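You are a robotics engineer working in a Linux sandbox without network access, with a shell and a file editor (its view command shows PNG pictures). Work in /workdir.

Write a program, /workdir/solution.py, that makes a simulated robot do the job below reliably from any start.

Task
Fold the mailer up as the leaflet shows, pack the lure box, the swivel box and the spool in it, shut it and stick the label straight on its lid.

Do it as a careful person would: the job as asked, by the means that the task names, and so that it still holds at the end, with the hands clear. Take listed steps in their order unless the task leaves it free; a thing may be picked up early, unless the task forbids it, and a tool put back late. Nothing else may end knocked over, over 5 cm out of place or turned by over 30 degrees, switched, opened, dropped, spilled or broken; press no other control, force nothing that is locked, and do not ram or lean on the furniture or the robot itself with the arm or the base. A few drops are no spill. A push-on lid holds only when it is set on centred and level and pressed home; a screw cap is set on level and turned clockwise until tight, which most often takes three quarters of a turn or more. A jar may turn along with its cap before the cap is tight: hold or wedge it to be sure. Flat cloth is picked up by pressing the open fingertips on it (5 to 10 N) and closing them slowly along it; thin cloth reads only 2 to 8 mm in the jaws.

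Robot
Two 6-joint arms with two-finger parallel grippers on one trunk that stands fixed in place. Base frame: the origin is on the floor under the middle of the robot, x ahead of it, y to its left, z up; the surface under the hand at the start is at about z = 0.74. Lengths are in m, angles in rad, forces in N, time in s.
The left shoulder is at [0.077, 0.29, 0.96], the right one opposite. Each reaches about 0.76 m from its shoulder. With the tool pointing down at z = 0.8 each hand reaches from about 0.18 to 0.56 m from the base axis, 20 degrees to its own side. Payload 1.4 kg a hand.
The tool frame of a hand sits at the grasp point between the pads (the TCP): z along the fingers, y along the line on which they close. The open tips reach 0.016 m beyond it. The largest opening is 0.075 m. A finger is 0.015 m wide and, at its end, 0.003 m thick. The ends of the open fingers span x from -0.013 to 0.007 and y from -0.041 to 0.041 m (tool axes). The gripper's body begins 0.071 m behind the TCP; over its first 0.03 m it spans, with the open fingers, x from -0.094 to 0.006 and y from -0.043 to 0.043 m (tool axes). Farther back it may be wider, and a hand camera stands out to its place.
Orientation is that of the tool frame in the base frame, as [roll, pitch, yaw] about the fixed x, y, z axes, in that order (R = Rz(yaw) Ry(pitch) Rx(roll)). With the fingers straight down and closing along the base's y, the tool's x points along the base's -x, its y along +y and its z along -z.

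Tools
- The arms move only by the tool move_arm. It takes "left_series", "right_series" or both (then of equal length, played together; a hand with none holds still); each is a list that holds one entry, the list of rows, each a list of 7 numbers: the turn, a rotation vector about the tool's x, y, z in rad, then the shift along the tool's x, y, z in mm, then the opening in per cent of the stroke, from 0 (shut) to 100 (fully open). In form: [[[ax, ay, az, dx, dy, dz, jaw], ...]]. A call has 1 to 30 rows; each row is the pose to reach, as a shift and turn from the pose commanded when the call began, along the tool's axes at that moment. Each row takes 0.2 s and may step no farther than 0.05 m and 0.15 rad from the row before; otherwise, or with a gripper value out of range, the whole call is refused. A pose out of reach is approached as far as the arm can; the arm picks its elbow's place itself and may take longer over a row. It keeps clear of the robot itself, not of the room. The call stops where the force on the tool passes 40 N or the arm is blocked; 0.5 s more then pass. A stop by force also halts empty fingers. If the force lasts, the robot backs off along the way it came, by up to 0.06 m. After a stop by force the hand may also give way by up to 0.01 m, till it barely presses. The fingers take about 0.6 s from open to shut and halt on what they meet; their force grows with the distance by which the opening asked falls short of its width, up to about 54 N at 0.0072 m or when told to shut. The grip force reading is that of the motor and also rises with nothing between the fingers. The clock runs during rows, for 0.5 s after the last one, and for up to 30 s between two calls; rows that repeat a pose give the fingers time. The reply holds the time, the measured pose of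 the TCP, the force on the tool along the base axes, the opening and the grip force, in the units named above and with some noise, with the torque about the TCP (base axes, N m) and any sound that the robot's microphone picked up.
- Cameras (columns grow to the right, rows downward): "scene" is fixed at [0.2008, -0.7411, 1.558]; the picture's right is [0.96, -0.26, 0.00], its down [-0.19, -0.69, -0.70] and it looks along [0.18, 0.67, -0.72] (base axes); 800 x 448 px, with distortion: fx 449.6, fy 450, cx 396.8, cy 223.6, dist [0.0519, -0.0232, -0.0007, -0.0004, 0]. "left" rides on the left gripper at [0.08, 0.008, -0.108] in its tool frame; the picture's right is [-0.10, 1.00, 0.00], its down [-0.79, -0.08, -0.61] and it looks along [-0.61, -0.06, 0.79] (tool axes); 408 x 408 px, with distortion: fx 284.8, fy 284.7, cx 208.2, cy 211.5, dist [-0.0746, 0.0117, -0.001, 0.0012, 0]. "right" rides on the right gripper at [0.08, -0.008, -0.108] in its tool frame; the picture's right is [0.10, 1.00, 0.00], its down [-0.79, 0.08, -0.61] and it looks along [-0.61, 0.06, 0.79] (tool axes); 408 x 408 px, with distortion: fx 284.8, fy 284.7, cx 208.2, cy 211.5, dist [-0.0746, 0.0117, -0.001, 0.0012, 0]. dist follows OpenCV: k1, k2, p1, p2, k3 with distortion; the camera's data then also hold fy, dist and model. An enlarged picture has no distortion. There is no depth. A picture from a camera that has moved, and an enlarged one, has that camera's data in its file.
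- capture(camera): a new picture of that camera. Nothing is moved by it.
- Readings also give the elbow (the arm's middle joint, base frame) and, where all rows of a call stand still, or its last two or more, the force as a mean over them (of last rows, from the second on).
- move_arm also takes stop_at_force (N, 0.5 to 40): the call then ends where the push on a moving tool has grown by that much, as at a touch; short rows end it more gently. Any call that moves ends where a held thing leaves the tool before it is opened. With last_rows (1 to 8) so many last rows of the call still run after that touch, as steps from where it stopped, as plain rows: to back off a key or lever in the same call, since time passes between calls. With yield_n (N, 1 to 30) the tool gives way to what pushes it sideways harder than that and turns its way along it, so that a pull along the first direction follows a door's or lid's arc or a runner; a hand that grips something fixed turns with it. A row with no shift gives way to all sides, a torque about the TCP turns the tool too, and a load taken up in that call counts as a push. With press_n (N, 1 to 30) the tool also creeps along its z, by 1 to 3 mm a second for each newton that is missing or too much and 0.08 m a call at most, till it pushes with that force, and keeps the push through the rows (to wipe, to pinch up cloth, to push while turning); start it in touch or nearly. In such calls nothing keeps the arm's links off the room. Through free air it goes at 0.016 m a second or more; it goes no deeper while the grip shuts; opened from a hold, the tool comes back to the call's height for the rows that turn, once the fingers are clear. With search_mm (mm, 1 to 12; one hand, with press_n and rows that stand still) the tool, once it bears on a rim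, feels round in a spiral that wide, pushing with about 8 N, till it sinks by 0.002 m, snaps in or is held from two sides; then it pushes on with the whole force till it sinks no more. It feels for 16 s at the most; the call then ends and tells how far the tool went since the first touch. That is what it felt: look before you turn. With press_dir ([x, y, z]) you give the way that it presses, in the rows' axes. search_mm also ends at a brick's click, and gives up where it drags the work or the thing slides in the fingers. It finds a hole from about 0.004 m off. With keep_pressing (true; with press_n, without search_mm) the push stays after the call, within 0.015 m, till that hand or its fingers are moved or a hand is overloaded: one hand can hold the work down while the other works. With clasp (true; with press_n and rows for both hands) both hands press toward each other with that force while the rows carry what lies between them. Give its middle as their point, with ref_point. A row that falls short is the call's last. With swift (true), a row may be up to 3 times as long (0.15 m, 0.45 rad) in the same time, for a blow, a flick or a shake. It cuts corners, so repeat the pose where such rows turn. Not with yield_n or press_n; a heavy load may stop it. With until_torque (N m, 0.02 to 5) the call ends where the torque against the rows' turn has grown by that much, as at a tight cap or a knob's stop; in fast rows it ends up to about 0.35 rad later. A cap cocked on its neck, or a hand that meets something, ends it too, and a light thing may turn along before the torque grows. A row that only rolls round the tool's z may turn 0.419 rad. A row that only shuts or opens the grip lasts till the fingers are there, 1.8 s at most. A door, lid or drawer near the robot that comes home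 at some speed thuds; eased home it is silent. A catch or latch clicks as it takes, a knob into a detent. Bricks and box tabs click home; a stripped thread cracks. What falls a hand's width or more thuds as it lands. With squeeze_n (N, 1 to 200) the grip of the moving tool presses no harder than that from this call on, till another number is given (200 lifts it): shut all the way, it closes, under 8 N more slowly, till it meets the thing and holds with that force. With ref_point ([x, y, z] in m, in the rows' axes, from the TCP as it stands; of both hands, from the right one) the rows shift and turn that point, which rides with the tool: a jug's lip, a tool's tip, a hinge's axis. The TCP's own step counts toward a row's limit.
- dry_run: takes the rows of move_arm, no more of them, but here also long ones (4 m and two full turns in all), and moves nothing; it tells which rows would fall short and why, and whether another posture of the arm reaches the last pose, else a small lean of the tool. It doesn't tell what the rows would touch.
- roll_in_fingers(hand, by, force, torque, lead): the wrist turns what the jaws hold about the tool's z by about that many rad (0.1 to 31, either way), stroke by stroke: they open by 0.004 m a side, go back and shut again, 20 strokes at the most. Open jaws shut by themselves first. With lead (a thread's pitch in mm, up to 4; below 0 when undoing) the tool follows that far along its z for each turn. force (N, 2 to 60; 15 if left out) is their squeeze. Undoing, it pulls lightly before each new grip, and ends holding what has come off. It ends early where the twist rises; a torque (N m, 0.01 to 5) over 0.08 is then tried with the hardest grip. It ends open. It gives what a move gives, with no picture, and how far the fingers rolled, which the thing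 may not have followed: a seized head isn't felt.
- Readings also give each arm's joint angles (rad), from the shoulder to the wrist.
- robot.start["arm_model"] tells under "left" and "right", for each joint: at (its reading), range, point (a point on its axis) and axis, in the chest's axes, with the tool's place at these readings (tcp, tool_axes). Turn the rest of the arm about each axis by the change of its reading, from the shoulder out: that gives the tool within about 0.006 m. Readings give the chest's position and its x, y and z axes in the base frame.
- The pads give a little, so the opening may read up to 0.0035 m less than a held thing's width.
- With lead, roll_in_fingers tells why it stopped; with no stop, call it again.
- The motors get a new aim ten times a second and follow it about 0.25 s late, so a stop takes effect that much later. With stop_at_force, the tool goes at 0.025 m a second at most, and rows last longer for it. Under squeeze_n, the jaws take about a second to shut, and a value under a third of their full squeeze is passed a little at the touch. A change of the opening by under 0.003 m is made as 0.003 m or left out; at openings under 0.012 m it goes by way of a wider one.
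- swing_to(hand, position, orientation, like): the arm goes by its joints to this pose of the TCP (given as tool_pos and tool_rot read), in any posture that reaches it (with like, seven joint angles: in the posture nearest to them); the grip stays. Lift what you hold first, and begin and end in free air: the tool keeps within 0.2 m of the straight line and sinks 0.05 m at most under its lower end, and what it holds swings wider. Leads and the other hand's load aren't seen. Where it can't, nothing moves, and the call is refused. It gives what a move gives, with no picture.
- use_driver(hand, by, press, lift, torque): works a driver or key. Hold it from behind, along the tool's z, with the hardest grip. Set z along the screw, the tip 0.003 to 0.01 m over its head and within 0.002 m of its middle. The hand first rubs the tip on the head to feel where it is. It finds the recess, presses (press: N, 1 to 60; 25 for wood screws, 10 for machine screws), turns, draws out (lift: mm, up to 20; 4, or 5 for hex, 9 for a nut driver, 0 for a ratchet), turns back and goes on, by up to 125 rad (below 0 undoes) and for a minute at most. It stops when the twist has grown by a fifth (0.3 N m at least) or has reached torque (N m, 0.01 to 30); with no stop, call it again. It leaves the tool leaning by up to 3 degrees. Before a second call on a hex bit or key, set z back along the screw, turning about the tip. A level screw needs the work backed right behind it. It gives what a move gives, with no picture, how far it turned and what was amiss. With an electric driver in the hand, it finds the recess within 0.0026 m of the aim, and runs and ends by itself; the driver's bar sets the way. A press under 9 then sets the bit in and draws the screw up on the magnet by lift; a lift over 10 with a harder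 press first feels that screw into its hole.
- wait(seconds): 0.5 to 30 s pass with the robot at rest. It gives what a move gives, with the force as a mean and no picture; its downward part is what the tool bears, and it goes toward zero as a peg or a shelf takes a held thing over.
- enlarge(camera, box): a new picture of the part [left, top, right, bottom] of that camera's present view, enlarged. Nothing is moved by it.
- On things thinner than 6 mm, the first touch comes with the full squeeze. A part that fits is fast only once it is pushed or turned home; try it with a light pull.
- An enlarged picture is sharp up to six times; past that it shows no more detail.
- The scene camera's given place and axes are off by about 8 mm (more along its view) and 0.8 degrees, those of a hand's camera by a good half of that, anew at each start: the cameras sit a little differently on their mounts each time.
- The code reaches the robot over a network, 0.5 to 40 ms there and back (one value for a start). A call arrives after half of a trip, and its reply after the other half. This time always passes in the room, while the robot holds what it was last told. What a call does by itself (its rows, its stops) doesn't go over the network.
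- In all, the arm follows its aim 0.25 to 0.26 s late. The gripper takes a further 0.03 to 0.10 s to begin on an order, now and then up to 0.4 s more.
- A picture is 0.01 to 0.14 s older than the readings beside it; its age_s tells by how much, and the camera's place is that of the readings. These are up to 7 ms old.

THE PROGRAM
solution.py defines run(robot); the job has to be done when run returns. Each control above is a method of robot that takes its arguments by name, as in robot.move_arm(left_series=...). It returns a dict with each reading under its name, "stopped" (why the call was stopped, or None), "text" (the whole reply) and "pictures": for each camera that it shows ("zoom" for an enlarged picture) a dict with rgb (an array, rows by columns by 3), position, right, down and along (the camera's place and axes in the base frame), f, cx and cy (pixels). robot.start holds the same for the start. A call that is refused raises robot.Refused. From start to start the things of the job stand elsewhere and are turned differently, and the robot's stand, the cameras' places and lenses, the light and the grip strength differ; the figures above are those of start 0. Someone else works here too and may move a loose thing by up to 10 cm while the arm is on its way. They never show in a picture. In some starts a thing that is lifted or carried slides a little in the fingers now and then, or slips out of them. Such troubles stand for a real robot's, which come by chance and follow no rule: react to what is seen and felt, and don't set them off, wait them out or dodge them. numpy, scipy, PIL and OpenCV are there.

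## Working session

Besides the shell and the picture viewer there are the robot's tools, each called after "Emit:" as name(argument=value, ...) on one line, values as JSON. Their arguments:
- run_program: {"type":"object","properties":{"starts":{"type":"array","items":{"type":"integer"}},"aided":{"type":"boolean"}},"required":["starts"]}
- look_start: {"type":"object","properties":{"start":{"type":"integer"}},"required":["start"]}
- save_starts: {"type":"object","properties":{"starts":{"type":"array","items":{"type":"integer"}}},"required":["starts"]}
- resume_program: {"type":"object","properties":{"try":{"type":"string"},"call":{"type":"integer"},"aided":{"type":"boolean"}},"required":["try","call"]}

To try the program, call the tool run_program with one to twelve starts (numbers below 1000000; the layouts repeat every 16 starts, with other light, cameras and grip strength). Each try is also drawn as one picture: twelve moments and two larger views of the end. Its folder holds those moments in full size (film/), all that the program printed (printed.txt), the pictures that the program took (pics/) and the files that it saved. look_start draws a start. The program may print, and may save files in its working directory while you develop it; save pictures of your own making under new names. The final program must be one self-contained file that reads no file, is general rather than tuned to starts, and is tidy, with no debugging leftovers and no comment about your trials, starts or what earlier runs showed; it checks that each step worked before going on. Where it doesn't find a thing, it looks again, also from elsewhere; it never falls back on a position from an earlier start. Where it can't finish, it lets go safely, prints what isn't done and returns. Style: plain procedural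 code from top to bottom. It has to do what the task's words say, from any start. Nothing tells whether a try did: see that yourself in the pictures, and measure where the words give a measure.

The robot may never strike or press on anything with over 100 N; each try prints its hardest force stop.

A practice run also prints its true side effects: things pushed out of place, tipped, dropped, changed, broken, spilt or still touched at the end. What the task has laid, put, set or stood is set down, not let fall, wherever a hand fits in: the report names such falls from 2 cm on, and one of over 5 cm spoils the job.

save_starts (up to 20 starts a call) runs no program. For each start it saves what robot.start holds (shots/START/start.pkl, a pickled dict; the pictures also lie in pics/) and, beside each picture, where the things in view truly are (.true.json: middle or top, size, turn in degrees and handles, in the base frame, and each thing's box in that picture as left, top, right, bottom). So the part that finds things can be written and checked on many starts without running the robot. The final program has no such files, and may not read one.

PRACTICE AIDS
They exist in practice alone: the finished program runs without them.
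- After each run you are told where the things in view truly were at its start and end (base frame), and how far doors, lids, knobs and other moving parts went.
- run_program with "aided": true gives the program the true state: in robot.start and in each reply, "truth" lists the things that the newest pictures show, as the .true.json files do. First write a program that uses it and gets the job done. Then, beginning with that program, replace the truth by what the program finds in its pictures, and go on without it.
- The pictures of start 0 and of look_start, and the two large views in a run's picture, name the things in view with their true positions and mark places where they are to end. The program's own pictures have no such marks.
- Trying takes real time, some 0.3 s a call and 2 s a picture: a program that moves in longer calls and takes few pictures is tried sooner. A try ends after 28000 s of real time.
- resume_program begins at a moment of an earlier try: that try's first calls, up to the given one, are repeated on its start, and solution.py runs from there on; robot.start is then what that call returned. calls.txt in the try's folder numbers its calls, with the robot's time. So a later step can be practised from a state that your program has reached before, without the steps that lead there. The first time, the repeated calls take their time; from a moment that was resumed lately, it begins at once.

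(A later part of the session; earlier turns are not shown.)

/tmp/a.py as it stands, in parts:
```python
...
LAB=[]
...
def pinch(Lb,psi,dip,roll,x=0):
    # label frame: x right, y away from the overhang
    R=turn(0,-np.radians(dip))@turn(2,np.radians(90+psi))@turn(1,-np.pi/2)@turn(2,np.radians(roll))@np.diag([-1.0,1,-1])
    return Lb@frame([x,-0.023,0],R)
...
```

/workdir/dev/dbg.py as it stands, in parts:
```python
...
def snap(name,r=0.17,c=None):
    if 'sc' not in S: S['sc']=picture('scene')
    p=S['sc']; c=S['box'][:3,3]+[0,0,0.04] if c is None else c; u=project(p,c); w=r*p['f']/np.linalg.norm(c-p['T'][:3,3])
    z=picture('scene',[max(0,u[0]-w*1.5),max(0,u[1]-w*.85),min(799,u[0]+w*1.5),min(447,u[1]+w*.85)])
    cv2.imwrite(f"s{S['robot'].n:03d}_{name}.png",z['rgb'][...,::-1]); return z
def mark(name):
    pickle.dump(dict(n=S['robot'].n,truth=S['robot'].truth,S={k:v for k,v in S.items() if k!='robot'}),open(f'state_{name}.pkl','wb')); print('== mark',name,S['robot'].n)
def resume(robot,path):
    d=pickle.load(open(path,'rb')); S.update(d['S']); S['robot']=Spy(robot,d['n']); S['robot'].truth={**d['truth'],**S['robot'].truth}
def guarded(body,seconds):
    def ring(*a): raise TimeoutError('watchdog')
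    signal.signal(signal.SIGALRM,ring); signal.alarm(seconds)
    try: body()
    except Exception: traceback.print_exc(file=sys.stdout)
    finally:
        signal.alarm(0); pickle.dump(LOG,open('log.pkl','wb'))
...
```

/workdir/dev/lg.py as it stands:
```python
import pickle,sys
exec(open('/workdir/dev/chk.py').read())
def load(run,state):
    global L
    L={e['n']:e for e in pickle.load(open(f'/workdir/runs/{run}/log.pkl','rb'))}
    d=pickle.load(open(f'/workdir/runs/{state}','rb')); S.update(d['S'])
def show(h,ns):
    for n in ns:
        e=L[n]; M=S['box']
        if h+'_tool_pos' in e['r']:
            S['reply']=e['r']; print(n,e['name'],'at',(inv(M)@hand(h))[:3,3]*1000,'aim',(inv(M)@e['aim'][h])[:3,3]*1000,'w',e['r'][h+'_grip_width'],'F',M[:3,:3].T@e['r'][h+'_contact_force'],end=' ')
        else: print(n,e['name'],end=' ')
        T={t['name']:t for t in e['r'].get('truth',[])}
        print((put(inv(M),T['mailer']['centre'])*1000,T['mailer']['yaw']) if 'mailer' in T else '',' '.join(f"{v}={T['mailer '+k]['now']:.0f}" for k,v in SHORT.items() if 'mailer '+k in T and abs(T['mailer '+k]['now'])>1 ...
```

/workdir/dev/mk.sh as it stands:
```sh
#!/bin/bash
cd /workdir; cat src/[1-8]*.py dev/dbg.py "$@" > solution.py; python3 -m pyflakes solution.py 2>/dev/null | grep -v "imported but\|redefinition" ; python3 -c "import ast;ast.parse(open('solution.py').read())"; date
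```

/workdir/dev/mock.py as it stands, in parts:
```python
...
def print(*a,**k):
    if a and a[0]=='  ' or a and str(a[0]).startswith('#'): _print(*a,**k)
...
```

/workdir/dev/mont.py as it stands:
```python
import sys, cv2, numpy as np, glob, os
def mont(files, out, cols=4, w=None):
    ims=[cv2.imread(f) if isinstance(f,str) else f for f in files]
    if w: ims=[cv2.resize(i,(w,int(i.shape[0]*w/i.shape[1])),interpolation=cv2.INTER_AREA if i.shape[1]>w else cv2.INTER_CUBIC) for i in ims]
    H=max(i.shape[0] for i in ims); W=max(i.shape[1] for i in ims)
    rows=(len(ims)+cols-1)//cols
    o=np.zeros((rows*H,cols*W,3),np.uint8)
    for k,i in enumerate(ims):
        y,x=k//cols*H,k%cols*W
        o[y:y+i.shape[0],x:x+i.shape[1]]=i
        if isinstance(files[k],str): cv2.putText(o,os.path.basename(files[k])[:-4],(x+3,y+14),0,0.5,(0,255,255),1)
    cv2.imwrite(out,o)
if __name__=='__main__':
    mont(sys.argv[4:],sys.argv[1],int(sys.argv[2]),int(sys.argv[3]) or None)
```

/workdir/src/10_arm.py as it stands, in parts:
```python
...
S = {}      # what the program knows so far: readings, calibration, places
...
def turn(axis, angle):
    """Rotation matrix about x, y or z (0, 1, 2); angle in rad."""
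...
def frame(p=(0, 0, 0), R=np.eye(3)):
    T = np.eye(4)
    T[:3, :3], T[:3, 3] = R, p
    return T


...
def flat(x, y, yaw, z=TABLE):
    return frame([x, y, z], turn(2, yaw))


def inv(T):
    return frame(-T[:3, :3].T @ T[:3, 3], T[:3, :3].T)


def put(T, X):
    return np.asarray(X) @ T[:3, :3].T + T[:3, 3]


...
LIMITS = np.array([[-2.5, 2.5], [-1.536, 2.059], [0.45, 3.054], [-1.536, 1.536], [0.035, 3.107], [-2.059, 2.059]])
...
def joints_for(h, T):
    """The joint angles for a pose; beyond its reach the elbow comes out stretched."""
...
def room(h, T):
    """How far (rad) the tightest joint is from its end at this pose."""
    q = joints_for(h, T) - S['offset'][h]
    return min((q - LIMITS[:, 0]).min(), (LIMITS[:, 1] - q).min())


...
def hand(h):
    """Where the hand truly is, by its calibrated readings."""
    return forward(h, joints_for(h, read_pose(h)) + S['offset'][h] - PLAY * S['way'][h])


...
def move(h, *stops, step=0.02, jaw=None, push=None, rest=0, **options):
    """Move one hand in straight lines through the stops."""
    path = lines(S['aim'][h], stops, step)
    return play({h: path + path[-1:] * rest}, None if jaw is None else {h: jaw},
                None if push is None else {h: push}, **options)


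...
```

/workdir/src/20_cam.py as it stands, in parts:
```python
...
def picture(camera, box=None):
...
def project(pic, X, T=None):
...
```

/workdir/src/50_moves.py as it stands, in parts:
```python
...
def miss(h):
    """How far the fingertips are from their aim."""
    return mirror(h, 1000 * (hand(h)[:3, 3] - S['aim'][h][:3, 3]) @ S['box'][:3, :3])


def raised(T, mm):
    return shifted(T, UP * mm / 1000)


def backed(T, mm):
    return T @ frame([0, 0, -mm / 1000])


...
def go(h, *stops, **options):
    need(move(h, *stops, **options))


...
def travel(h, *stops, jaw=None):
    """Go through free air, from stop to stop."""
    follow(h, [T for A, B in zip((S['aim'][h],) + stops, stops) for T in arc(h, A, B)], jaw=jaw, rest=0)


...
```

View /workdir/v/top16.png

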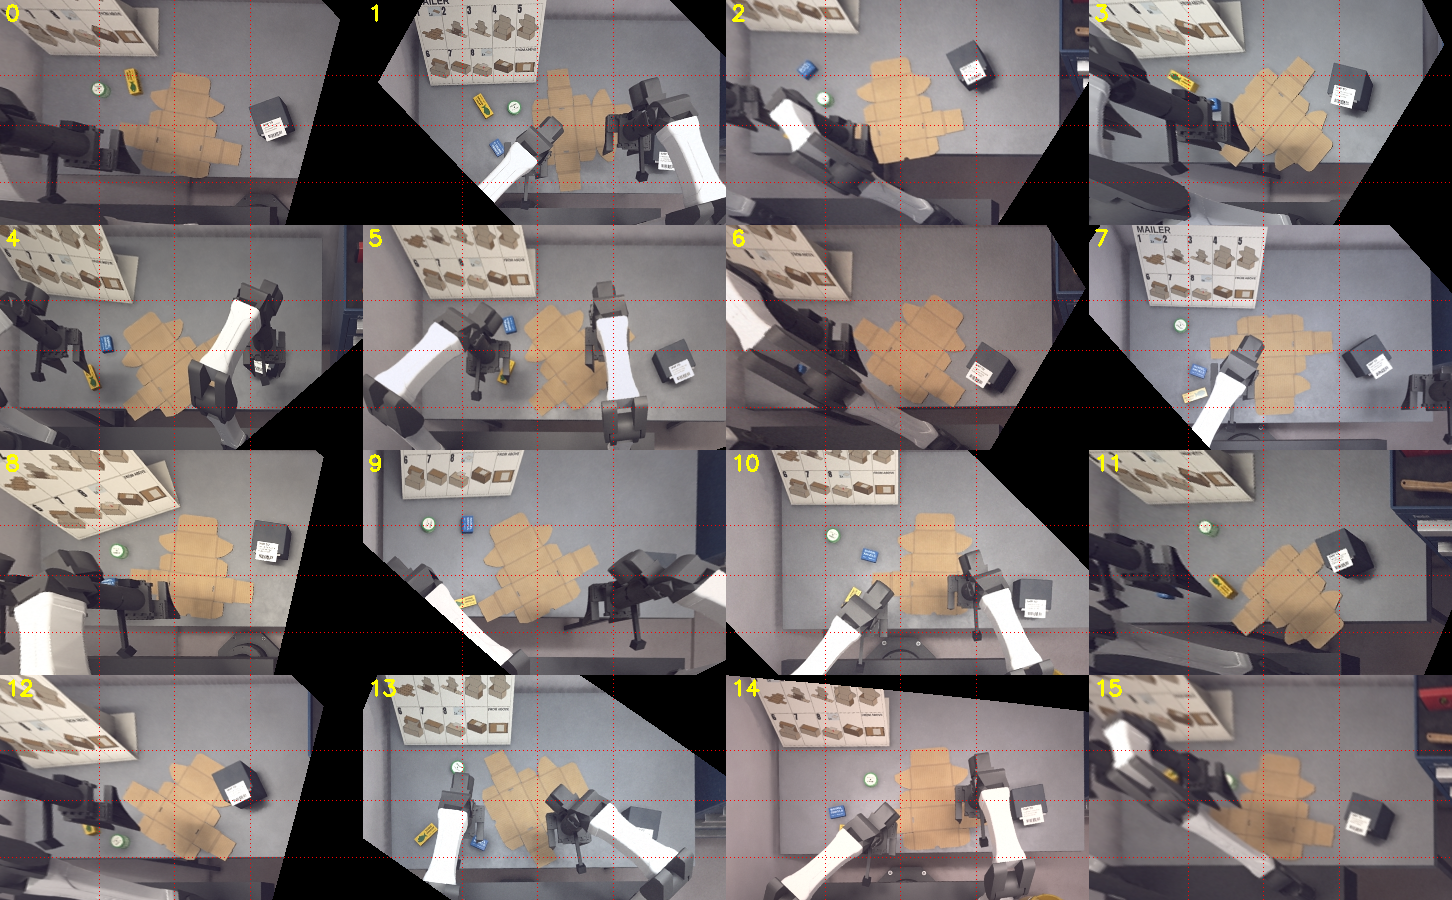

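```bash
cd /workdir; cat /tmp/a.py; cat dev/e27.py; python3 - <<'E'
import json
d=json.load(open('/workdir/shots/0/pics/000_scene.true.json'))
print(type(d), list(d)[:5] if isinstance(d,dict) else '')
for t in (d['things'] if isinstance(d,dict) and 'things' in d else d[list(d)[-1]]):
    if not t['name'].startswith('mailer '): print(t)
E
ls runs/052_start0/ runs/052_start0/pics
```

```text
exec(open('/workdir/dev/chk.py').read())
import json
LAB=[]
for k in range(16):
    for c in ('scene','right','left'):
        d=json.load(open(f'/workdir/shots/{k}/pics/000_{c}.true.json')); d=d if isinstance(d,list) else d['things']
        t=[t for t in d if t['name']=='label']
        if t: LAB.append((k,*t[0]['centre'][:2],t[0]['yaw'])); break
print(LAB)
def pinch(Lb,psi,dip,roll,x=0):
    # label frame: x right, y away from the overhang
    R=turn(0,-np.radians(dip))@turn(2,np.radians(90+psi))@turn(1,-np.pi/2)@turn(2,np.radians(roll))@np.diag([-1.0,1,-1])
    return Lb@frame([x,-0.023,0],R)
V=np.vstack([v for v,_ in eqs(35).values()])
for dip in (20,35):
  for roll in (90,-90):
    for psi in (-45,-20,0,20,45):
        r=[];xs=[]
        for k,x,y,yaw in LAB:
            T=pinch(flat(x,y,np.radians(yaw),0.815),psi,dip,roll); r.append(round(np.degrees(room('right',T)))); xs.append(np.linalg.norm(put(T,V)[:,:2]-[0.06,-0.3],axis=1).min())
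        p=[round(np.degrees(room('right',pinch(flat(x,y-0.019,-np.pi/2,0.818),psi,dip+d,roll)))) for x,y in ((0.42,0.04),(0.46,0.0)) for d in (0,15)]
        print(dip,roll,psi,'pick',r,'base %.0f'%(min(xs)*1000),'place',p)
def run(robot):
    def body():
        resume(robot,'/workdir/runs/051_start0/state_S.pkl'); h='right'
        c=np.array([0.443,-0.424,0.815])
        for k,(hd,le,ro,d) in enumerate(((-15,10,0,0.2),(0,45,0,0.19),(-60,40,0,0.2))):
            T=view_pose(h,c,hd,le,ro,d); print(room(h,T),put(T,HULL).min(0)*100)
            if put(T,HULL)[:,2].min()<0.80 or room(h,T)<0.03: continue
            travel(h,T,jaw=100); p=picture(h); u=project(p,c)
            z=picture(h,[u[0]-110,u[1]-110,u[0]+110,u[1]+110]); cv2.imwrite(f'lab{k}.png',z['rgb'][...,::-1])
        travel(h,aside(h)); snap('lab',0.07,c)
        print(S['robot'].truth['label'],S['robot'].truth.get('label feeder'))
    guarded(body,600)
<class 'dict'> ['time_s', 'things']
{'name': 'mailer', 'centre': [0.403, -0.021, 0.741], 'size': [0.186, 0.095, 0.003], 'yaw': -100.0, 'tilt': 0, 'foot_top_z': [0.74, 0.743], 'box': [386, 206, 432, 265]}
{'name': 'lure box', 'centre': [0.64, 0.154, 0.748], 'size': [0.095, 0.036, 0.017], 'yaw': 14.0, 'tilt': 0, 'foot_top_z': [0.74, 0.757], 'box': [455, 161, 491, 183]}
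{'name': 'swivel box', 'centre': [0.357, 0.381, 0.748], 'size': [0.06, 0.042, 0.016], 'yaw': -87.0, 'tilt': 0, 'foot_top_z': [0.74, 0.756]}
{'name': 'spool', 'centre': [0.608, 0.283, 0.748], 'size': [0.054, 0.054, 0.017], 'yaw': -90.0, 'tilt': 0, 'foot_top_z': [0.74, 0.757], 'box': [438, 139, 456, 154]}
{'name': 'label', 'centre': [0.443, -0.424, 0.815], 'size': [0.076, 0.066, 0.0], 'yaw': -69.0, 'tilt': 0, 'foot_top_z': [0.815, 0.816], 'box': [463, 340, 521, 394]}
runs/052_start0/:
calls.txt
film
film.png
lab0.png
lab1.png
lab2.png
log.pkl
pics
printed.txt
s257_lab.png
solution.py

runs/052_start0/pics:
301_zoom.json
301_zoom.png
303_right.json
303_right.png
304_zoom.json
304_zoom.png
306_right.json
306_right.png
307_zoom.json
307_zoom.png
309_right.json
309_right.png
310_zoom.json
310_zoom.png
312_zoom.json
312_zoom.png
```

```bash
cd /workdir; python3 dev/mont.py v/m.png 4 380 runs/052_start0/lab0.png runs/052_start0/lab1.png runs/052_start0/lab2.png runs/052_start0/s257_lab.png; cat runs/052_start0/printed.txt
```

```text
0.7502573451170353 [ 28.4 -49.7  85.5]
0.5628963911220364 [ 22.8 -48.6  82.3]
0.8506289327696641 [ 30.9 -43.5  83. ]
{'name': 'label', 'centre': [0.443, -0.424, 0.815], 'size': [0.076, 0.066, 0.0], 'yaw': -69.0, 'tilt': 0, 'foot_top_z': [0.815, 0.816]} {'name': 'label feeder', 'centre': [0.49, -0.406, 0.777], 'size': [0.12, 0.118, 0.075], 'yaw': -69.0, 'tilt': 0, 'foot_top_z': [0.74, 0.815]}
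```

View /workdir/v/m.png

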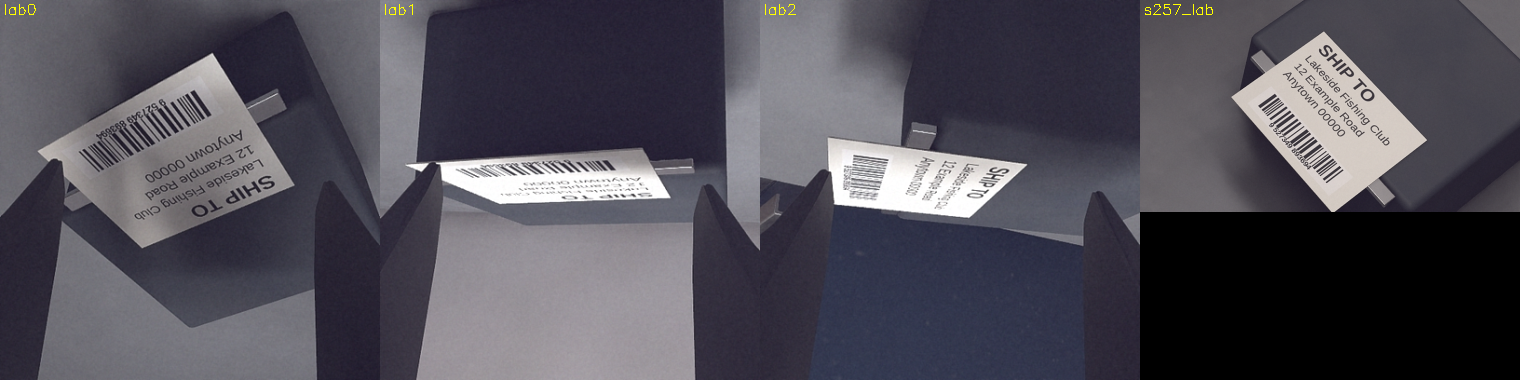

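```bash
cd /workdir; cat > /tmp/b.py <<'E'
exec(open('/tmp/a.py').read().split('for dip in')[0].replace('print(LAB)',''))
def qs(T): 
    q=joints_for('right',T); m=np.degrees(np.minimum(q-LIMITS[:,0],LIMITS[:,1]-q)); return f'{m.min():.0f}j{m.argmin()+1}'
for dip in (25,35,45,55):
  for roll in (90,-90):
    for psi in (-20,0,20,35,50):
        r=[qs(pinch(flat(x,y,np.radians(yaw),0.815),psi,dip,roll)) for k,x,y,yaw in LAB if k in (0,1,2,5,6,13,15,4)]
        p=[qs(pinch(flat(0.45,0.0-0.019,np.radians(yaw),0.818),psi,dip,roll)) for yaw in (-110,-90,-70,-50)]
        print(dip,roll,psi,' '.join(f'{s:>5}' for s in r),' | ',' '.join(f'{s:>5}' for s in p))
E
python3 /tmp/b.py
```

```text
25 90 -20  -2j4 -34j4  15j6  23j3 -14j6  22j5 -20j4 -15j4  |  -12j3  23j5  35j5  27j4
25 90 0  -7j6   0j3   9j6   5j4 -53j6   7j3 -86j4 -39j4  |   25j5  38j5  32j4  21j4
25 90 20 -48j6 -37j6  -8j6 -12j4 -30j6 -31j4 -30j4  -4j3  |   38j5  29j4  19j4  23j6
25 90 35 -39j6 -45j6 -38j6  -8j4 -15j4 -72j4 -32j6 -21j6  |   28j4  15j4  15j4  15j6
25 90 50 -17j6 -20j6 -41j6  11j3 -51j4 -62j4 -40j6 -49j6  |    9j4   4j4  17j4  -3j6
25 -90 -20  21j4  -3j4  42j4   5j3  32j5 -35j6 -92j4 -41j4  |  -44j6 -26j6  11j6  20j4
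25 -90 0  31j5  19j3  46j5 -11j4  23j5 -33j4 -26j4  -5j4  |  -33j6   2j6  20j6  23j4
25 -90 20  21j5  22j5  27j5  -1j4   2j4 -63j4   9j3  16j3  |   -5j6  12j6  18j4  36j4
25 -90 35  13j4  21j5 -12j3  16j4 -36j4 -36j4  18j5  19j5  |    4j6   8j4  23j4  30j5
25 -90 50 -38j4   1j4 -21j4  20j5 -47j4  -6j4  17j5  16j5  |   -2j4   7j4  31j4  16j5
35 90 -20   4j6  -2j3  11j6  27j3 -21j6  31j5  -3j3   2j3  |   -8j3  31j5  41j5  36j6
35 90 0 -12j6  -2j6   4j6  12j3 -50j6  11j3 -13j3  -5j3  |   35j5  45j5  42j3  29j6
35 90 20 -44j6 -34j6 -13j6   5j3 -43j6  -5j3  -7j3   1j3  |   46j5  41j3  33j3  21j6
35 90 35 -53j6 -59j6 -37j6   7j3 -28j6 -16j4 -27j6 -20j6  |   42j3  32j3  32j3  12j6
35 90 50 -32j6 -35j6 -54j6  12j6 -47j4 -17j4 -57j6 -60j6  |   22j4  21j4  31j6  -7j6
35 -90 -20  25j3   5j3  51j6  10j3  41j5 -30j6 -14j3  -5j3  |  -55j6 -28j6   7j6  30j6
35 -90 0  40j5  23j3  52j5   5j3  33j5  -7j3  -5j3   3j3  |  -36j6  -4j6  18j6  36j3
35 -90 20  31j5  31j5  25j3  12j3  10j4 -11j4  13j3  20j3  |  -13j6   8j6  25j6  44j6
35 -90 35  17j4  28j5 -12j3  22j3 -30j4  -2j3  26j5  26j5  |   -4j6  12j6  29j6  34j5
35 -90 50 -27j4   7j4 -17j4  23j5 -42j4   9j3  23j5  22j5  |    1j6  14j6  33j5  21j5
45 90 -20   1j6   3j3   8j6  34j3 -25j6  38j3   4j3   9j3  |  -12j3  40j5  46j5  37j6
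45 90 0 -15j6  -4j6   0j6  19j3 -47j6  17j3  -4j3   3j3  |   45j5  53j5  50j6  29j6
45 90 20 -39j6 -30j6 -15j6  13j3 -54j6   1j3   1j3   6j6  |   56j5  47j3  40j3  20j6
45 90 35 -60j6 -54j6 -34j6  14j3 -40j6  -5j3 -21j6 -17j6  |   45j3  38j3  37j6  10j6
45 90 50 -45j6 -49j6 -59j6  11j6 -42j4  -4j3 -53j6 -48j6  |   35j3  33j3  31j6  -8j6
45 -90 -20  30j3  11j3  55j6  10j6  47j3 -25j6  -4j3   3j3  |  -61j6 -27j6   5j6  30j6
45 -90 0  50j5  28j3  53j3  13j3  44j5   1j3   2j3  10j3  |  -37j6  -7j6  17j6  38j6
45 -90 20  40j5  40j5   3j3  18j3  13j4  -4j3  18j3  26j3  |  -18j6   4j6  25j6  47j6
45 -90 35  17j4  36j5 -12j3  27j3 -26j4   2j3  33j5  33j5  |  -10j6   9j6  29j6  38j5
45 -90 50 -23j4   9j4 -17j4  27j5 -38j4  13j3  29j5  28j5  |   -6j6  11j6  34j5  25j5
55 90 -20  -1j6  11j3   6j6  41j3 -28j6  42j3  12j3  17j3  |  -12j3  36j4  52j5  38j6
55 90 0 -15j6  -3j6  -2j6  28j3 -44j6  23j3   6j3  13j3  |   47j4  62j5  51j6  29j6
55 90 20 -34j6 -25j6 -15j6  22j3 -62j6  10j3   7j6   7j6  |   65j5  55j3  43j6  20j6
55 90 35 -51j6 -44j6 -30j6  23j3 -51j6   4j3 -15j6 -13j6  |   50j3  45j3  38j6  10j6
55 90 50 -56j6 -61j6 -50j6  11j6 -43j4   4j3 -42j6 -39j6  |   38j3  39j3  32j6  -7j6
55 -90 -20  36j3  19j3  58j6  10j6  51j3 -20j6   6j3  13j3  |  -54j6 -25j6   4j6  30j6
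55 -90 0  56j3  34j3  40j3  23j3  51j4   4j6  11j3  19j3  |  -36j6  -9j6  16j6  38j6
55 -90 20  42j4  48j5 -12j3  26j3  13j4   5j3  25j3  33j3  |  -21j6   2j6  24j6  48j6
55 -90 35  14j4  34j4 -12j3  34j3 -24j4   9j3  38j3  40j5  |  -15j6   6j6  30j6  42j5
55 -90 50 -26j4   9j4 -18j4  30j5 -36j4  18j3  34j5  33j5  |  -11j6   8j6  35j5  30j5
```

```bash
cd /workdir; cat > dev/e28.py <<'E'
def label_pinch(L,psi,dip,roll,y=-23,z=0,x=0):
    R=turn(0,-np.radians(dip))@turn(2,np.radians(90+psi))@turn(1,-np.pi/2)@turn(2,np.radians(roll))@np.diag([-1.0,1,-1])
    return L@frame(np.array([x,y,z])/1000,R)
def lab(tag):
    picture('scene'); t=S['robot'].truth['label']; print('  ',tag,{k:v for k,v in t.items() if k not in('name','box')}, 'fresh' if 'label' in S['robot'].fresh else 'old', S['reply']['right_grip_width'])
def hsnap(name,h,c,w=90):
    p=picture(h); u=project(p,c); u=np.clip(u,w,407-w)
    z=picture(h,[u[0]-w,u[1]-w,u[0]+w,u[1]+w]); cv2.imwrite(f"s{S['robot'].n:03d}_{name}.png",z['rgb'][...,::-1])
def run(robot):
    def body():
        resume(robot,'/workdir/runs/051_start0/state_S.pkl'); h='right'
        L=flat(0.443-0.0015,-0.424-0.0035,np.radians(-69),0.815); A=(22,35,-90)
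        T=label_pinch(L,*A)
        travel(h,raised(backed(T,45),10),jaw=35); go(h,backed(T,40),T,step=0.01,rest=1)
        print(miss(h)); hsnap('at',h,T[:3,3]); snap('at',0.06,L[:3,3])
        go(h,T,jaw=0,rest=4); lab('shut'); hsnap('shut',h,T[:3,3]); snap('shut',0.06,L[:3,3]); mark('pinched')
        go(h,label_pinch(L,*A,y=-25,z=8),label_pinch(L,*A,y=-32,z=20),step=0.004,rest=1); lab('peel'); snap('peel',0.06,L[:3,3])
        go(h,label_pinch(L,*A,y=-45,z=45),label_pinch(L,*A,y=-50,z=70),step=0.006,rest=1); lab('up'); snap('up',0.08,L[:3,3]+[0,0,0.04]); hsnap('up',h,S['aim'][h][:3,3],130)
        mark('lifted')
        G=S['box']@frame([0.019,0.0015,0.0765])
        travel(h,label_pinch(G,*A,z=65)); lab('over'); snap('over',0.1,G[:3,3]+[0,0,0.02]); hsnap('over',h,S['aim'][h][:3,3],130); mark('over')
    guarded(body,600)
E
dev/mk.sh dev/e28.py
```

```text
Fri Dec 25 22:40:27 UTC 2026
```

Emit:
resume_program(try="051_start0", call=246, aided=true)

```text
start 0: the program ran to its end; ended at 463 s after 23 calls; force stops 0; side effects: post label feed tipped; post label is still touched; picture: runs/053_start0/film.png
truly, at the start (base frame, m): mailer middle [0.403, -0.021, 0.741], turned -100.0 degrees; lure box middle [0.64, 0.154, 0.748], turned 14.0 degrees; mailer inside top [0.407, -0.022, 0.743], turned -100.0 degrees; swivel box middle [0.357, 0.381, 0.748], turned -87.0 degrees; spool middle [0.608, 0.283, 0.748], turned -90.0 degrees; label middle [0.443, -0.424, 0.815], turned -69.0 degrees; mailer left front ear middle [0.34, 0.102, 0.741], turned to -0.0 degrees (shut 90.0, open 0.0); mailer right front ear middle [0.303, -0.116, 0.741], turned to -0.0 degrees (shut 90.0, open 0.0); mailer front wall middle [0.32, -0.007,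 0.741], turned to -0.0 degrees (shut 90.0, open 0.0); mailer left outer wall middle [0.425, 0.107, 0.741], turned to -0.0 degrees (shut 90.0, open 0.0); mailer left wall top middle [0.432, 0.147, 0.741], turned to 0.0 degrees (shut 90.0, open 0.0); mailer left inner wall middle [0.438, 0.185, 0.741], turned to 0.0 degrees (shut 90.0, open 0.0); mailer right outer wall middle [0.381, -0.149, 0.741], turned to -0.0 degrees (shut 90.0, open 0.0); mailer right wall top middle [0.374, -0.188, 0.741], turned to 0.0 degrees (shut 90.0, open 0.0); mailer right inner wall middle [0.368, -0.227, 0.741], turned to 0.0 degrees (shut 90.0, open 0.0); mailer left back ear middle [0.503, 0.074, 0.741], turned to 0.0 degrees (shut 90.0, open 0.0)
truly, at the end (base frame, m): lure box middle [0.645, 0.169, 0.748], turned -1.0 degrees; mailer inside top [0.433, 0.061, 0.743], turned -84.0 degrees; swivel box middle [0.357, 0.381, 0.748], turned -87.0 degrees; spool middle [0.608, 0.283, 0.748], turned -90.0 degrees; label middle [0.419, -0.026, 0.865], turned -82.0 degrees; mailer right wall top middle [0.439, -0.029, 0.815], turned to 80.7 degrees (shut 90.0, open 0.0); mailer right lid wing middle [0.441, -0.018, 0.786], turned to 95.6 degrees (shut 90.0, open 0.0); mailer right front ear middle [0.412, -0.032, 0.777], turned to 89.5 degrees (shut 90.0, open 0.0); mailer right inner wall middle [0.438, -0.025, 0.78], turned to 98.7 degrees (shut 90.0, open 0.0); mailer right outer wall middle [0.439, -0.032, 0.778], turned to 89.7 degrees (shut 90.0, open 0.0); mailer lid middle [0.429, 0.061, 0.812], turned to 91.5 degrees (shut 90.0, open 0.0); mailer tuck flap middle [0.384, 0.056, 0.777], turned to 88.1 degrees (shut 90.0, open 0.0); mailer front wall middle [0.381, 0.055, 0.778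], turned to 89.3 degrees (shut 90.0, open 0.0); mailer back wall middle [0.475, 0.066, 0.778], turned to 91.0 degrees (shut 90.0, open 0.0); mailer left wall top middle [0.419, 0.15, 0.815], turned to 81.4 degrees (shut 90.0, open 0.0); mailer left outer wall middle [0.418, 0.154, 0.778], turned to 89.7 degrees (shut 90.0, open 0.0)
truly, parts that move: mailer left front ear turns from 90 (shut) to 0 (open) degrees: -0 at the start, -0 to -0 on the way, -0 at the end; mailer right front ear turns from 90 (shut) to 0 (open) degrees: -0 at the start, -0 to 89.5 on the way, 89.5 at the end; mailer front wall turns from 90 (shut) to 0 (open) degrees: -0 at the start, -0 to 89.3 on the way, 89.3 at the end; mailer left outer wall turns from 90 (shut) to 0 (open) degrees: -0 at the start, -0 to 89.7 on the way, 89.7 at the end; mailer left wall top turns from 90 (shut) to 0 (open) degrees: 0 at the start, 0 to 81.4 on the way, 81.4 at the end; mailer left inner wall turns from 90 (shut) to 0 (open) degrees: 0 at the start, 0 to 98 on the way, 98 at the end; mailer right outer wall turns from 90 (shut) to 0 (open) degrees: -0 at the start, -0 to 89.7 on the way, 89.7 at the end; mailer right wall top turns from 90 (shut) to 0 (open) degrees: 0 at the start, 0 to 81.2 on the way, 80.7 at the end
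[-1.4 -0.6 -0.5]
   shut {'centre': [0.443, -0.423, 0.822], 'size': [0.076, 0.066, 0.0], 'yaw': -69.0, 'tilt': 0, 'foot_top_z': [0.815, 0.828]} fresh 0.0003
== mark pinched 256
   peel {'centre': [0.443, -0.423, 0.822], 'size': [0.076, 0.066, 0.0], 'yaw': -69.0, 'tilt': 0, 'foot_top_z': [0.815, 0.828]} fresh 0.0003
   up {'centre': [0.414, -0.436, 0.834], 'size': [0.076, 0.066, 0.0], 'yaw': -69.0, 'tilt': 7, 'foot_top_z': [0.824, 0.845]} fresh 0.0003
== mark lifted 264
   over {'centre': [0.417, -0.026, 0.862], 'size': [0.076, 0.066, 0.0], 'yaw': -82.0, 'tilt': 99, 'foot_top_z': [0.829, 0.895]} fresh 0.0003
== mark over 269
```

```bash
cd /workdir; ls runs/053_start0/*.png; python3 dev/mont.py v/m.png 3 480 runs/053_start0/s2*.png
```

```text
runs/053_start0/film.png
runs/053_start0/s250_at.png
runs/053_start0/s251_at.png
runs/053_start0/s255_shut.png
runs/053_start0/s256_shut.png
runs/053_start0/s259_peel.png
runs/053_start0/s262_up.png
runs/053_start0/s264_up.png
runs/053_start0/s267_over.png
runs/053_start0/s269_over.png
```

View /workdir/v/m.png

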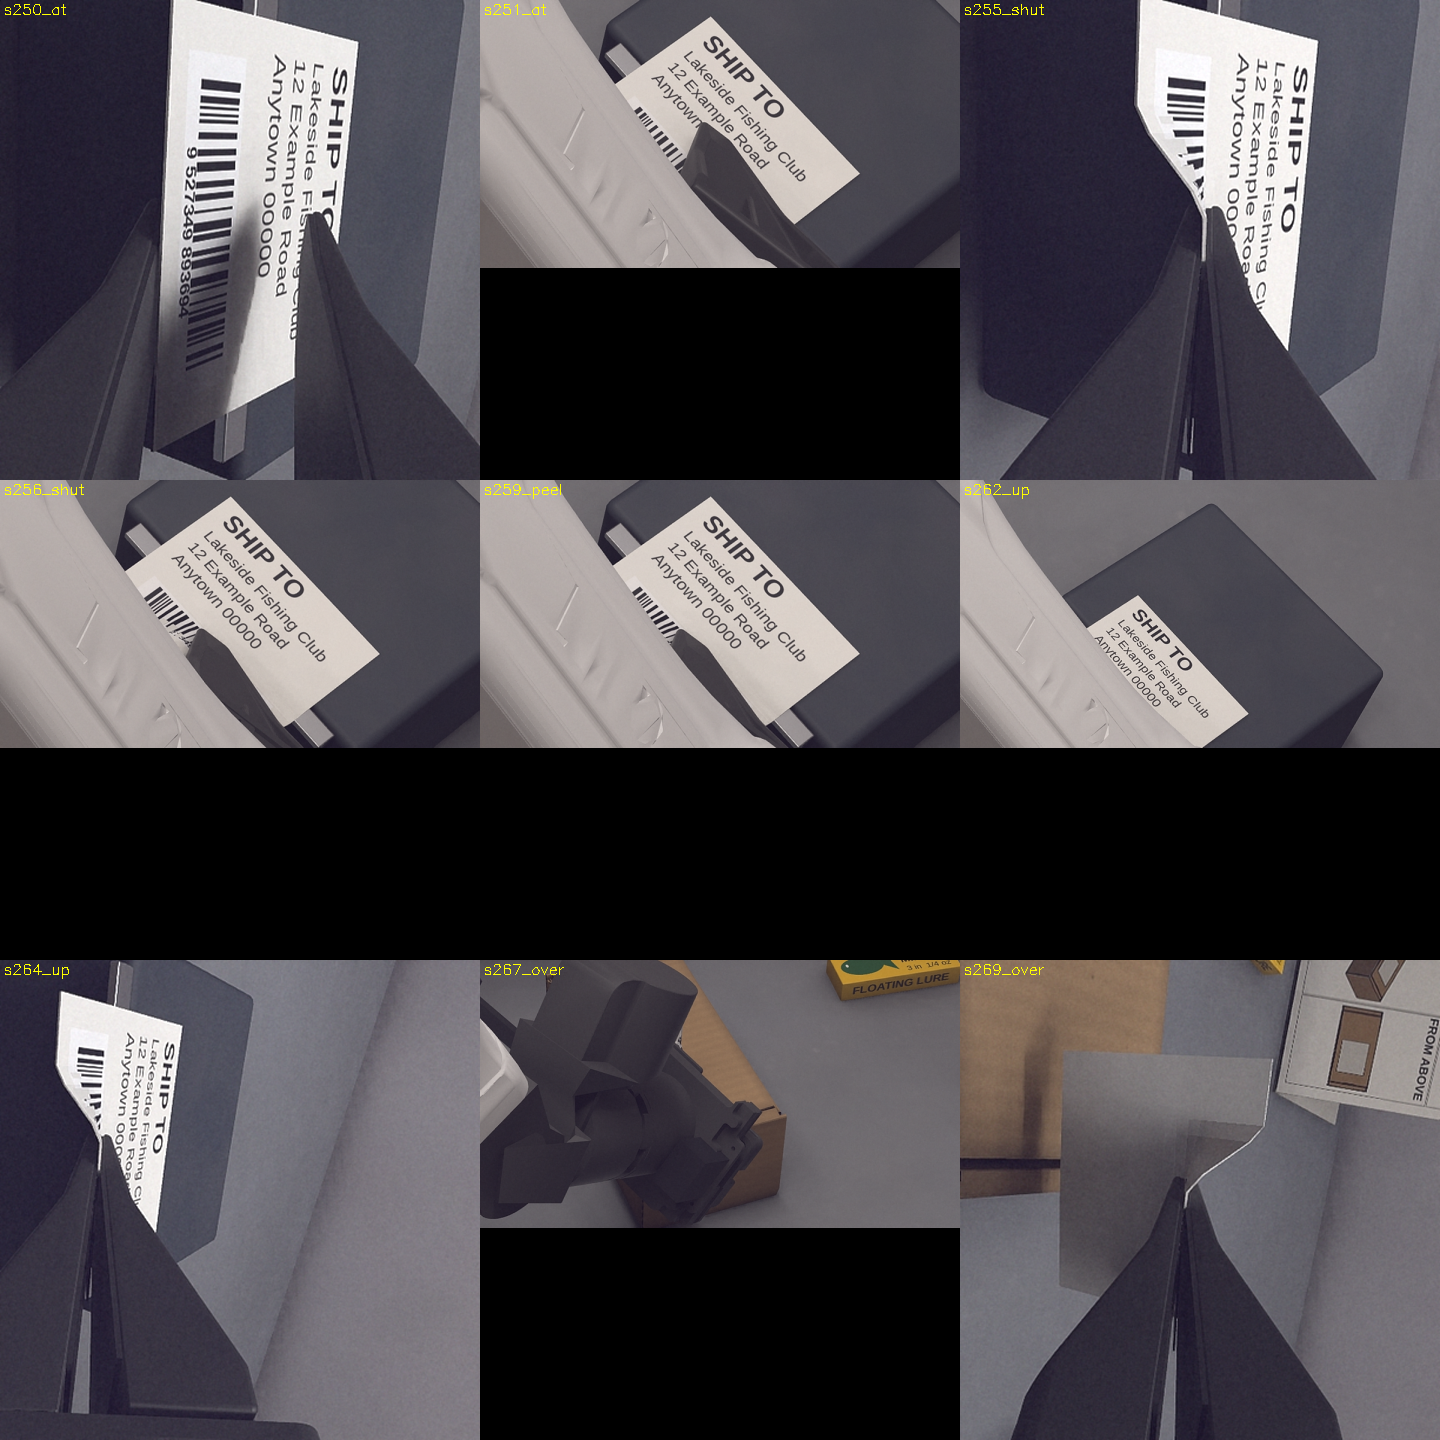

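```bash
cd /workdir; cat > /tmp/c.py <<'E'
exec(open('/workdir/dev/lg.py').read())
load('053_start0','053_start0/state_over.pkl')
S['box']=flat(0.443-0.0015,-0.424-0.0035,np.radians(-69),0.815)
for n in range(247,270):
    e=L[n]
    if e['name'] in('move_arm','swing_to'): show('right',[n]); print('     ',e['r']['time'],[x for x in e['r']['text'].split('\n') if 'heard' in x])
    for t in e['r'].get('truth',[]):
        if t['name']=='label feeder': print('    feeder',t['centre'],t['tilt'],t['yaw'])
E
python3 /tmp/c.py; ls runs/053_start0/film; python3 dev/mont.py v/m.png 2 640 $(ls runs/053_start0/film/* | tail -2)
```

```text
247 move_arm at [ 16.  -60.8  28.5] aim [ 16.9 -57.2  33.9] w 0.0259 F [-4.  -1.5 -0.3]  F=89 B=91 Lid=92 lO=90 lT=81 lI=98 lW=95 rT=81 rW=96
      448.9 []
    feeder [0.49, -0.406, 0.777] 0 -69.0
248 move_arm at [ -2.  -23.1  -1.1] aim [  0. -23.   0.] w 0.0259 F [ 0.3 -1.7  2.2]  F=89 B=91 Lid=92 lO=90 lT=81 lI=98 lW=95 rT=81 rW=96
      451.0 []
    feeder [0.49, -0.406, 0.777] 0 -69.0
    feeder [0.49, -0.406, 0.777] 0 -69.0
    feeder [0.49, -0.406, 0.777] 0 -69.0
    feeder [0.49, -0.406, 0.777] 0 -69.0
252 move_arm at [ -1.9 -25.1   0.8] aim [  0. -23.   0.] w 0.0003 F [-0.7 -3.3  3.5]  F=89 B=91 Lid=92 lO=90 lT=81 lI=98 lW=95
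      452.8 []
    feeder [0.49, -0.406, 0.777] 0 -69.0
    feeder [0.49, -0.406, 0.777] 0 -69.0
    feeder [0.49, -0.406, 0.777] 0 -69.0
    feeder [0.49, -0.406, 0.777] 0 -69.0
    feeder [0.49, -0.406, 0.777] 0 -69.0
257 move_arm at [  0.1 -27.7   3.7] aim [  0. -32.  20.] w 0.0003 F [  2.9   8.5 -10.5]  F=89 B=91 Lid=92 lO=90 lT=81 lI=98 lW=95 rO=90 rT=81
      455.1 []
    feeder [0.49, -0.406, 0.777] 0 -69.0
    feeder [0.49, -0.406, 0.777] 0 -69.0
    feeder [0.49, -0.406, 0.777] 0 -69.0
260 move_arm at [  0.8 -59.   20.2] aim [  0. -50.  70.] w 0.0003 F [  0.3   5.9 -17.6]  F=89 B=91 Lid=92 lO=90 lT=81 lI=98 lW=95 rO=90 rT=81
      457.9 []
    feeder [0.456, -0.421, 0.785] 7 -69.0
    feeder [0.456, -0.421, 0.785] 7 -69.0
    feeder [0.456, -0.422, 0.785] 7 -69.0
    feeder [0.456, -0.422, 0.785] 7 -69.0
    feeder [0.456, -0.422, 0.785] 7 -69.0
265 move_arm at [-379.4  120.9   61.1] aim [-377.5  124.9   66.5] w 0.0003 F [-0.3  1.6 -1.4]  F=89 B=91 Lid=92 lO=90 lT=81 lI=98 lW=95 rO=90 rT=81
      462.7 []
    feeder [0.505, -0.262, 0.8] 90 99.0
    feeder [0.505, -0.262, 0.8] 90 99.0
00_446s.png
01_446s.png
02_453s.png
03_453s.png
04_455s.png
05_455s.png
06_458s.png
07_458s.png
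08_463s.png
09_463s.png
10_463s.png
11_463s.png
```

View /workdir/runs/053_start0/film.png

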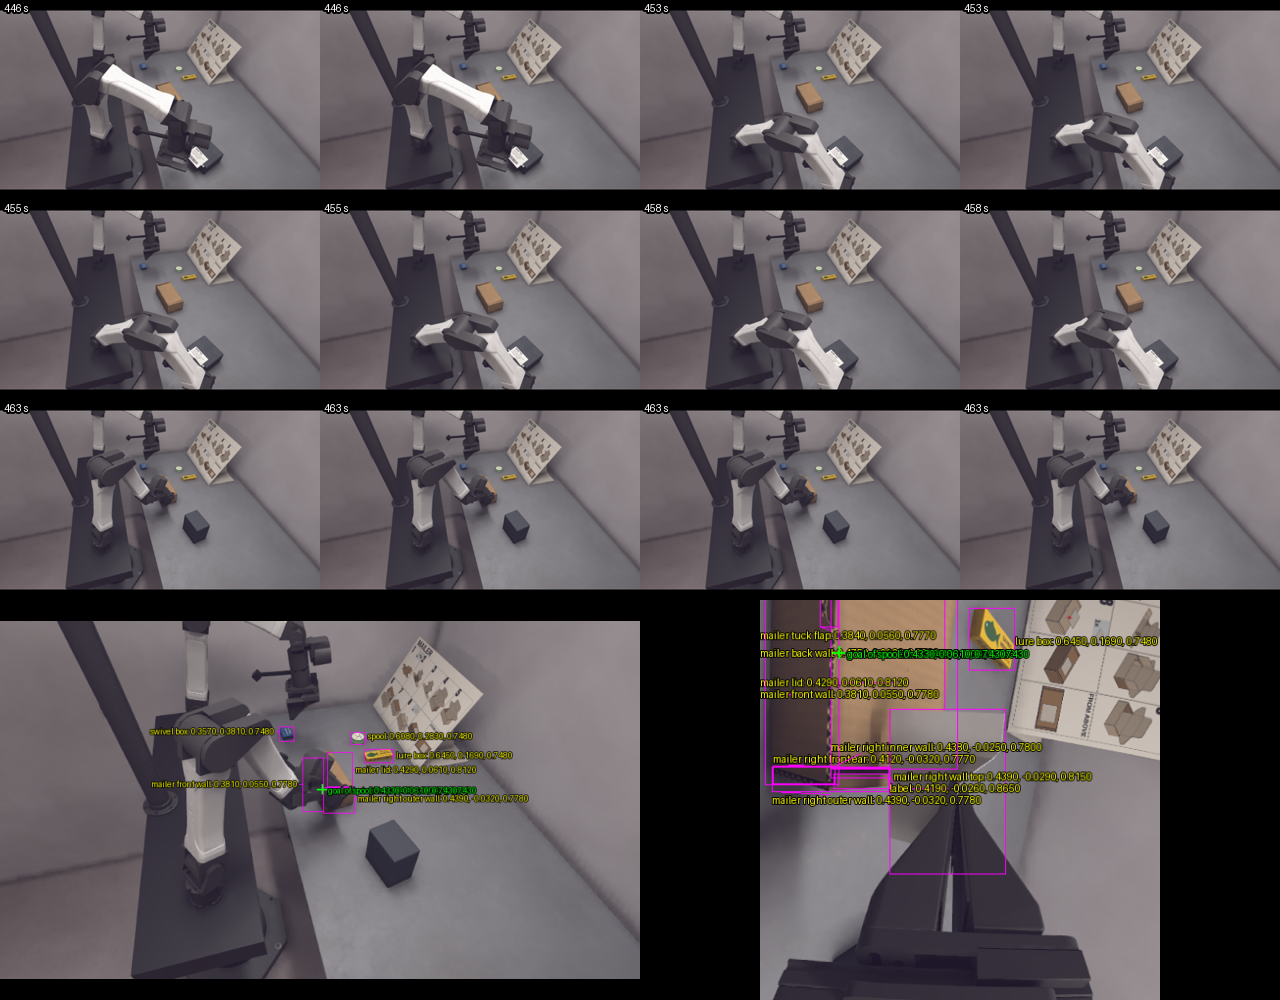

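```bash
cd /workdir; cat > dev/lab.py <<'E'
def label_pinch(L,psi,dip,roll,y=-23,z=0,x=0):
    R=turn(0,-np.radians(dip))@turn(2,np.radians(90+psi))@turn(1,-np.pi/2)@turn(2,np.radians(roll))@np.diag([-1.0,1,-1])
    return L@frame(np.array([x,y,z])/1000,R)
def lab(tag,L=None):
    picture('right'); t=S['robot'].truth['label']; f=S['robot'].truth['label feeder']; L=S['L']
    print('  ',tag,'hand',(inv(L)@hand('right'))[:3,3]*1000,'F',L[:3,:3].T@S['reply']['right_contact_force'],'label',put(inv(L),t['centre'])*1000,t['yaw'],t['tilt'],t['foot_top_z'],'' if 'label' in S['robot'].fresh else 'old','feeder',put(inv(L),f['centre'])*1000,f['tilt'], S['reply']['right_grip_width'])
def hsnap(name,h,c,w=90):
    p=picture(h); u=project(p,c); u=np.clip(u,w,407-w)
    z=picture(h,[u[0]-w,u[1]-w,u[0]+w,u[1]+w]); cv2.imwrite(f"s{S['robot'].n:03d}_{name}.png",z['rgb'][...,::-1])
E
cat > dev/e29.py <<'E'
def run(robot):
    def body():
        resume(robot,'/workdir/runs/053_start0/state_pinched.pkl'); h='right'
        L=S['L']=flat(0.443-0.0015,-0.424-0.0035,np.radians(-69),0.815); R=L[:3,:3]
        T=S['aim'][h]
        for f in (2,4,7,10):
            move(h,T,push=R@[0,-f,0],rest=2); lab(f'pull {f}')
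        move(h,T,push=np.zeros(3),rest=2); lab('back')
        for d in (50,65,80,95,110):
            c,s=np.cos(np.radians(d)),np.sin(np.radians(d))
            T=label_pinch(L,22,d,-90,y=-11-15*c,z=15*s); print(np.degrees(room(h,T)))
            move(h,T,push=R@[0,-2*c,2*s],rest=2); lab(f'dip {d}')
            move(h,T,push=R@[0,-5*c,5*s],rest=2); lab(f'   5 N'); hsnap(f'dip{d}',h,T[:3,3],110)
    guarded(body,600)
E
dev/mk.sh dev/lab.py dev/e29.py
```

```text
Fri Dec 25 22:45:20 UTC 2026
```

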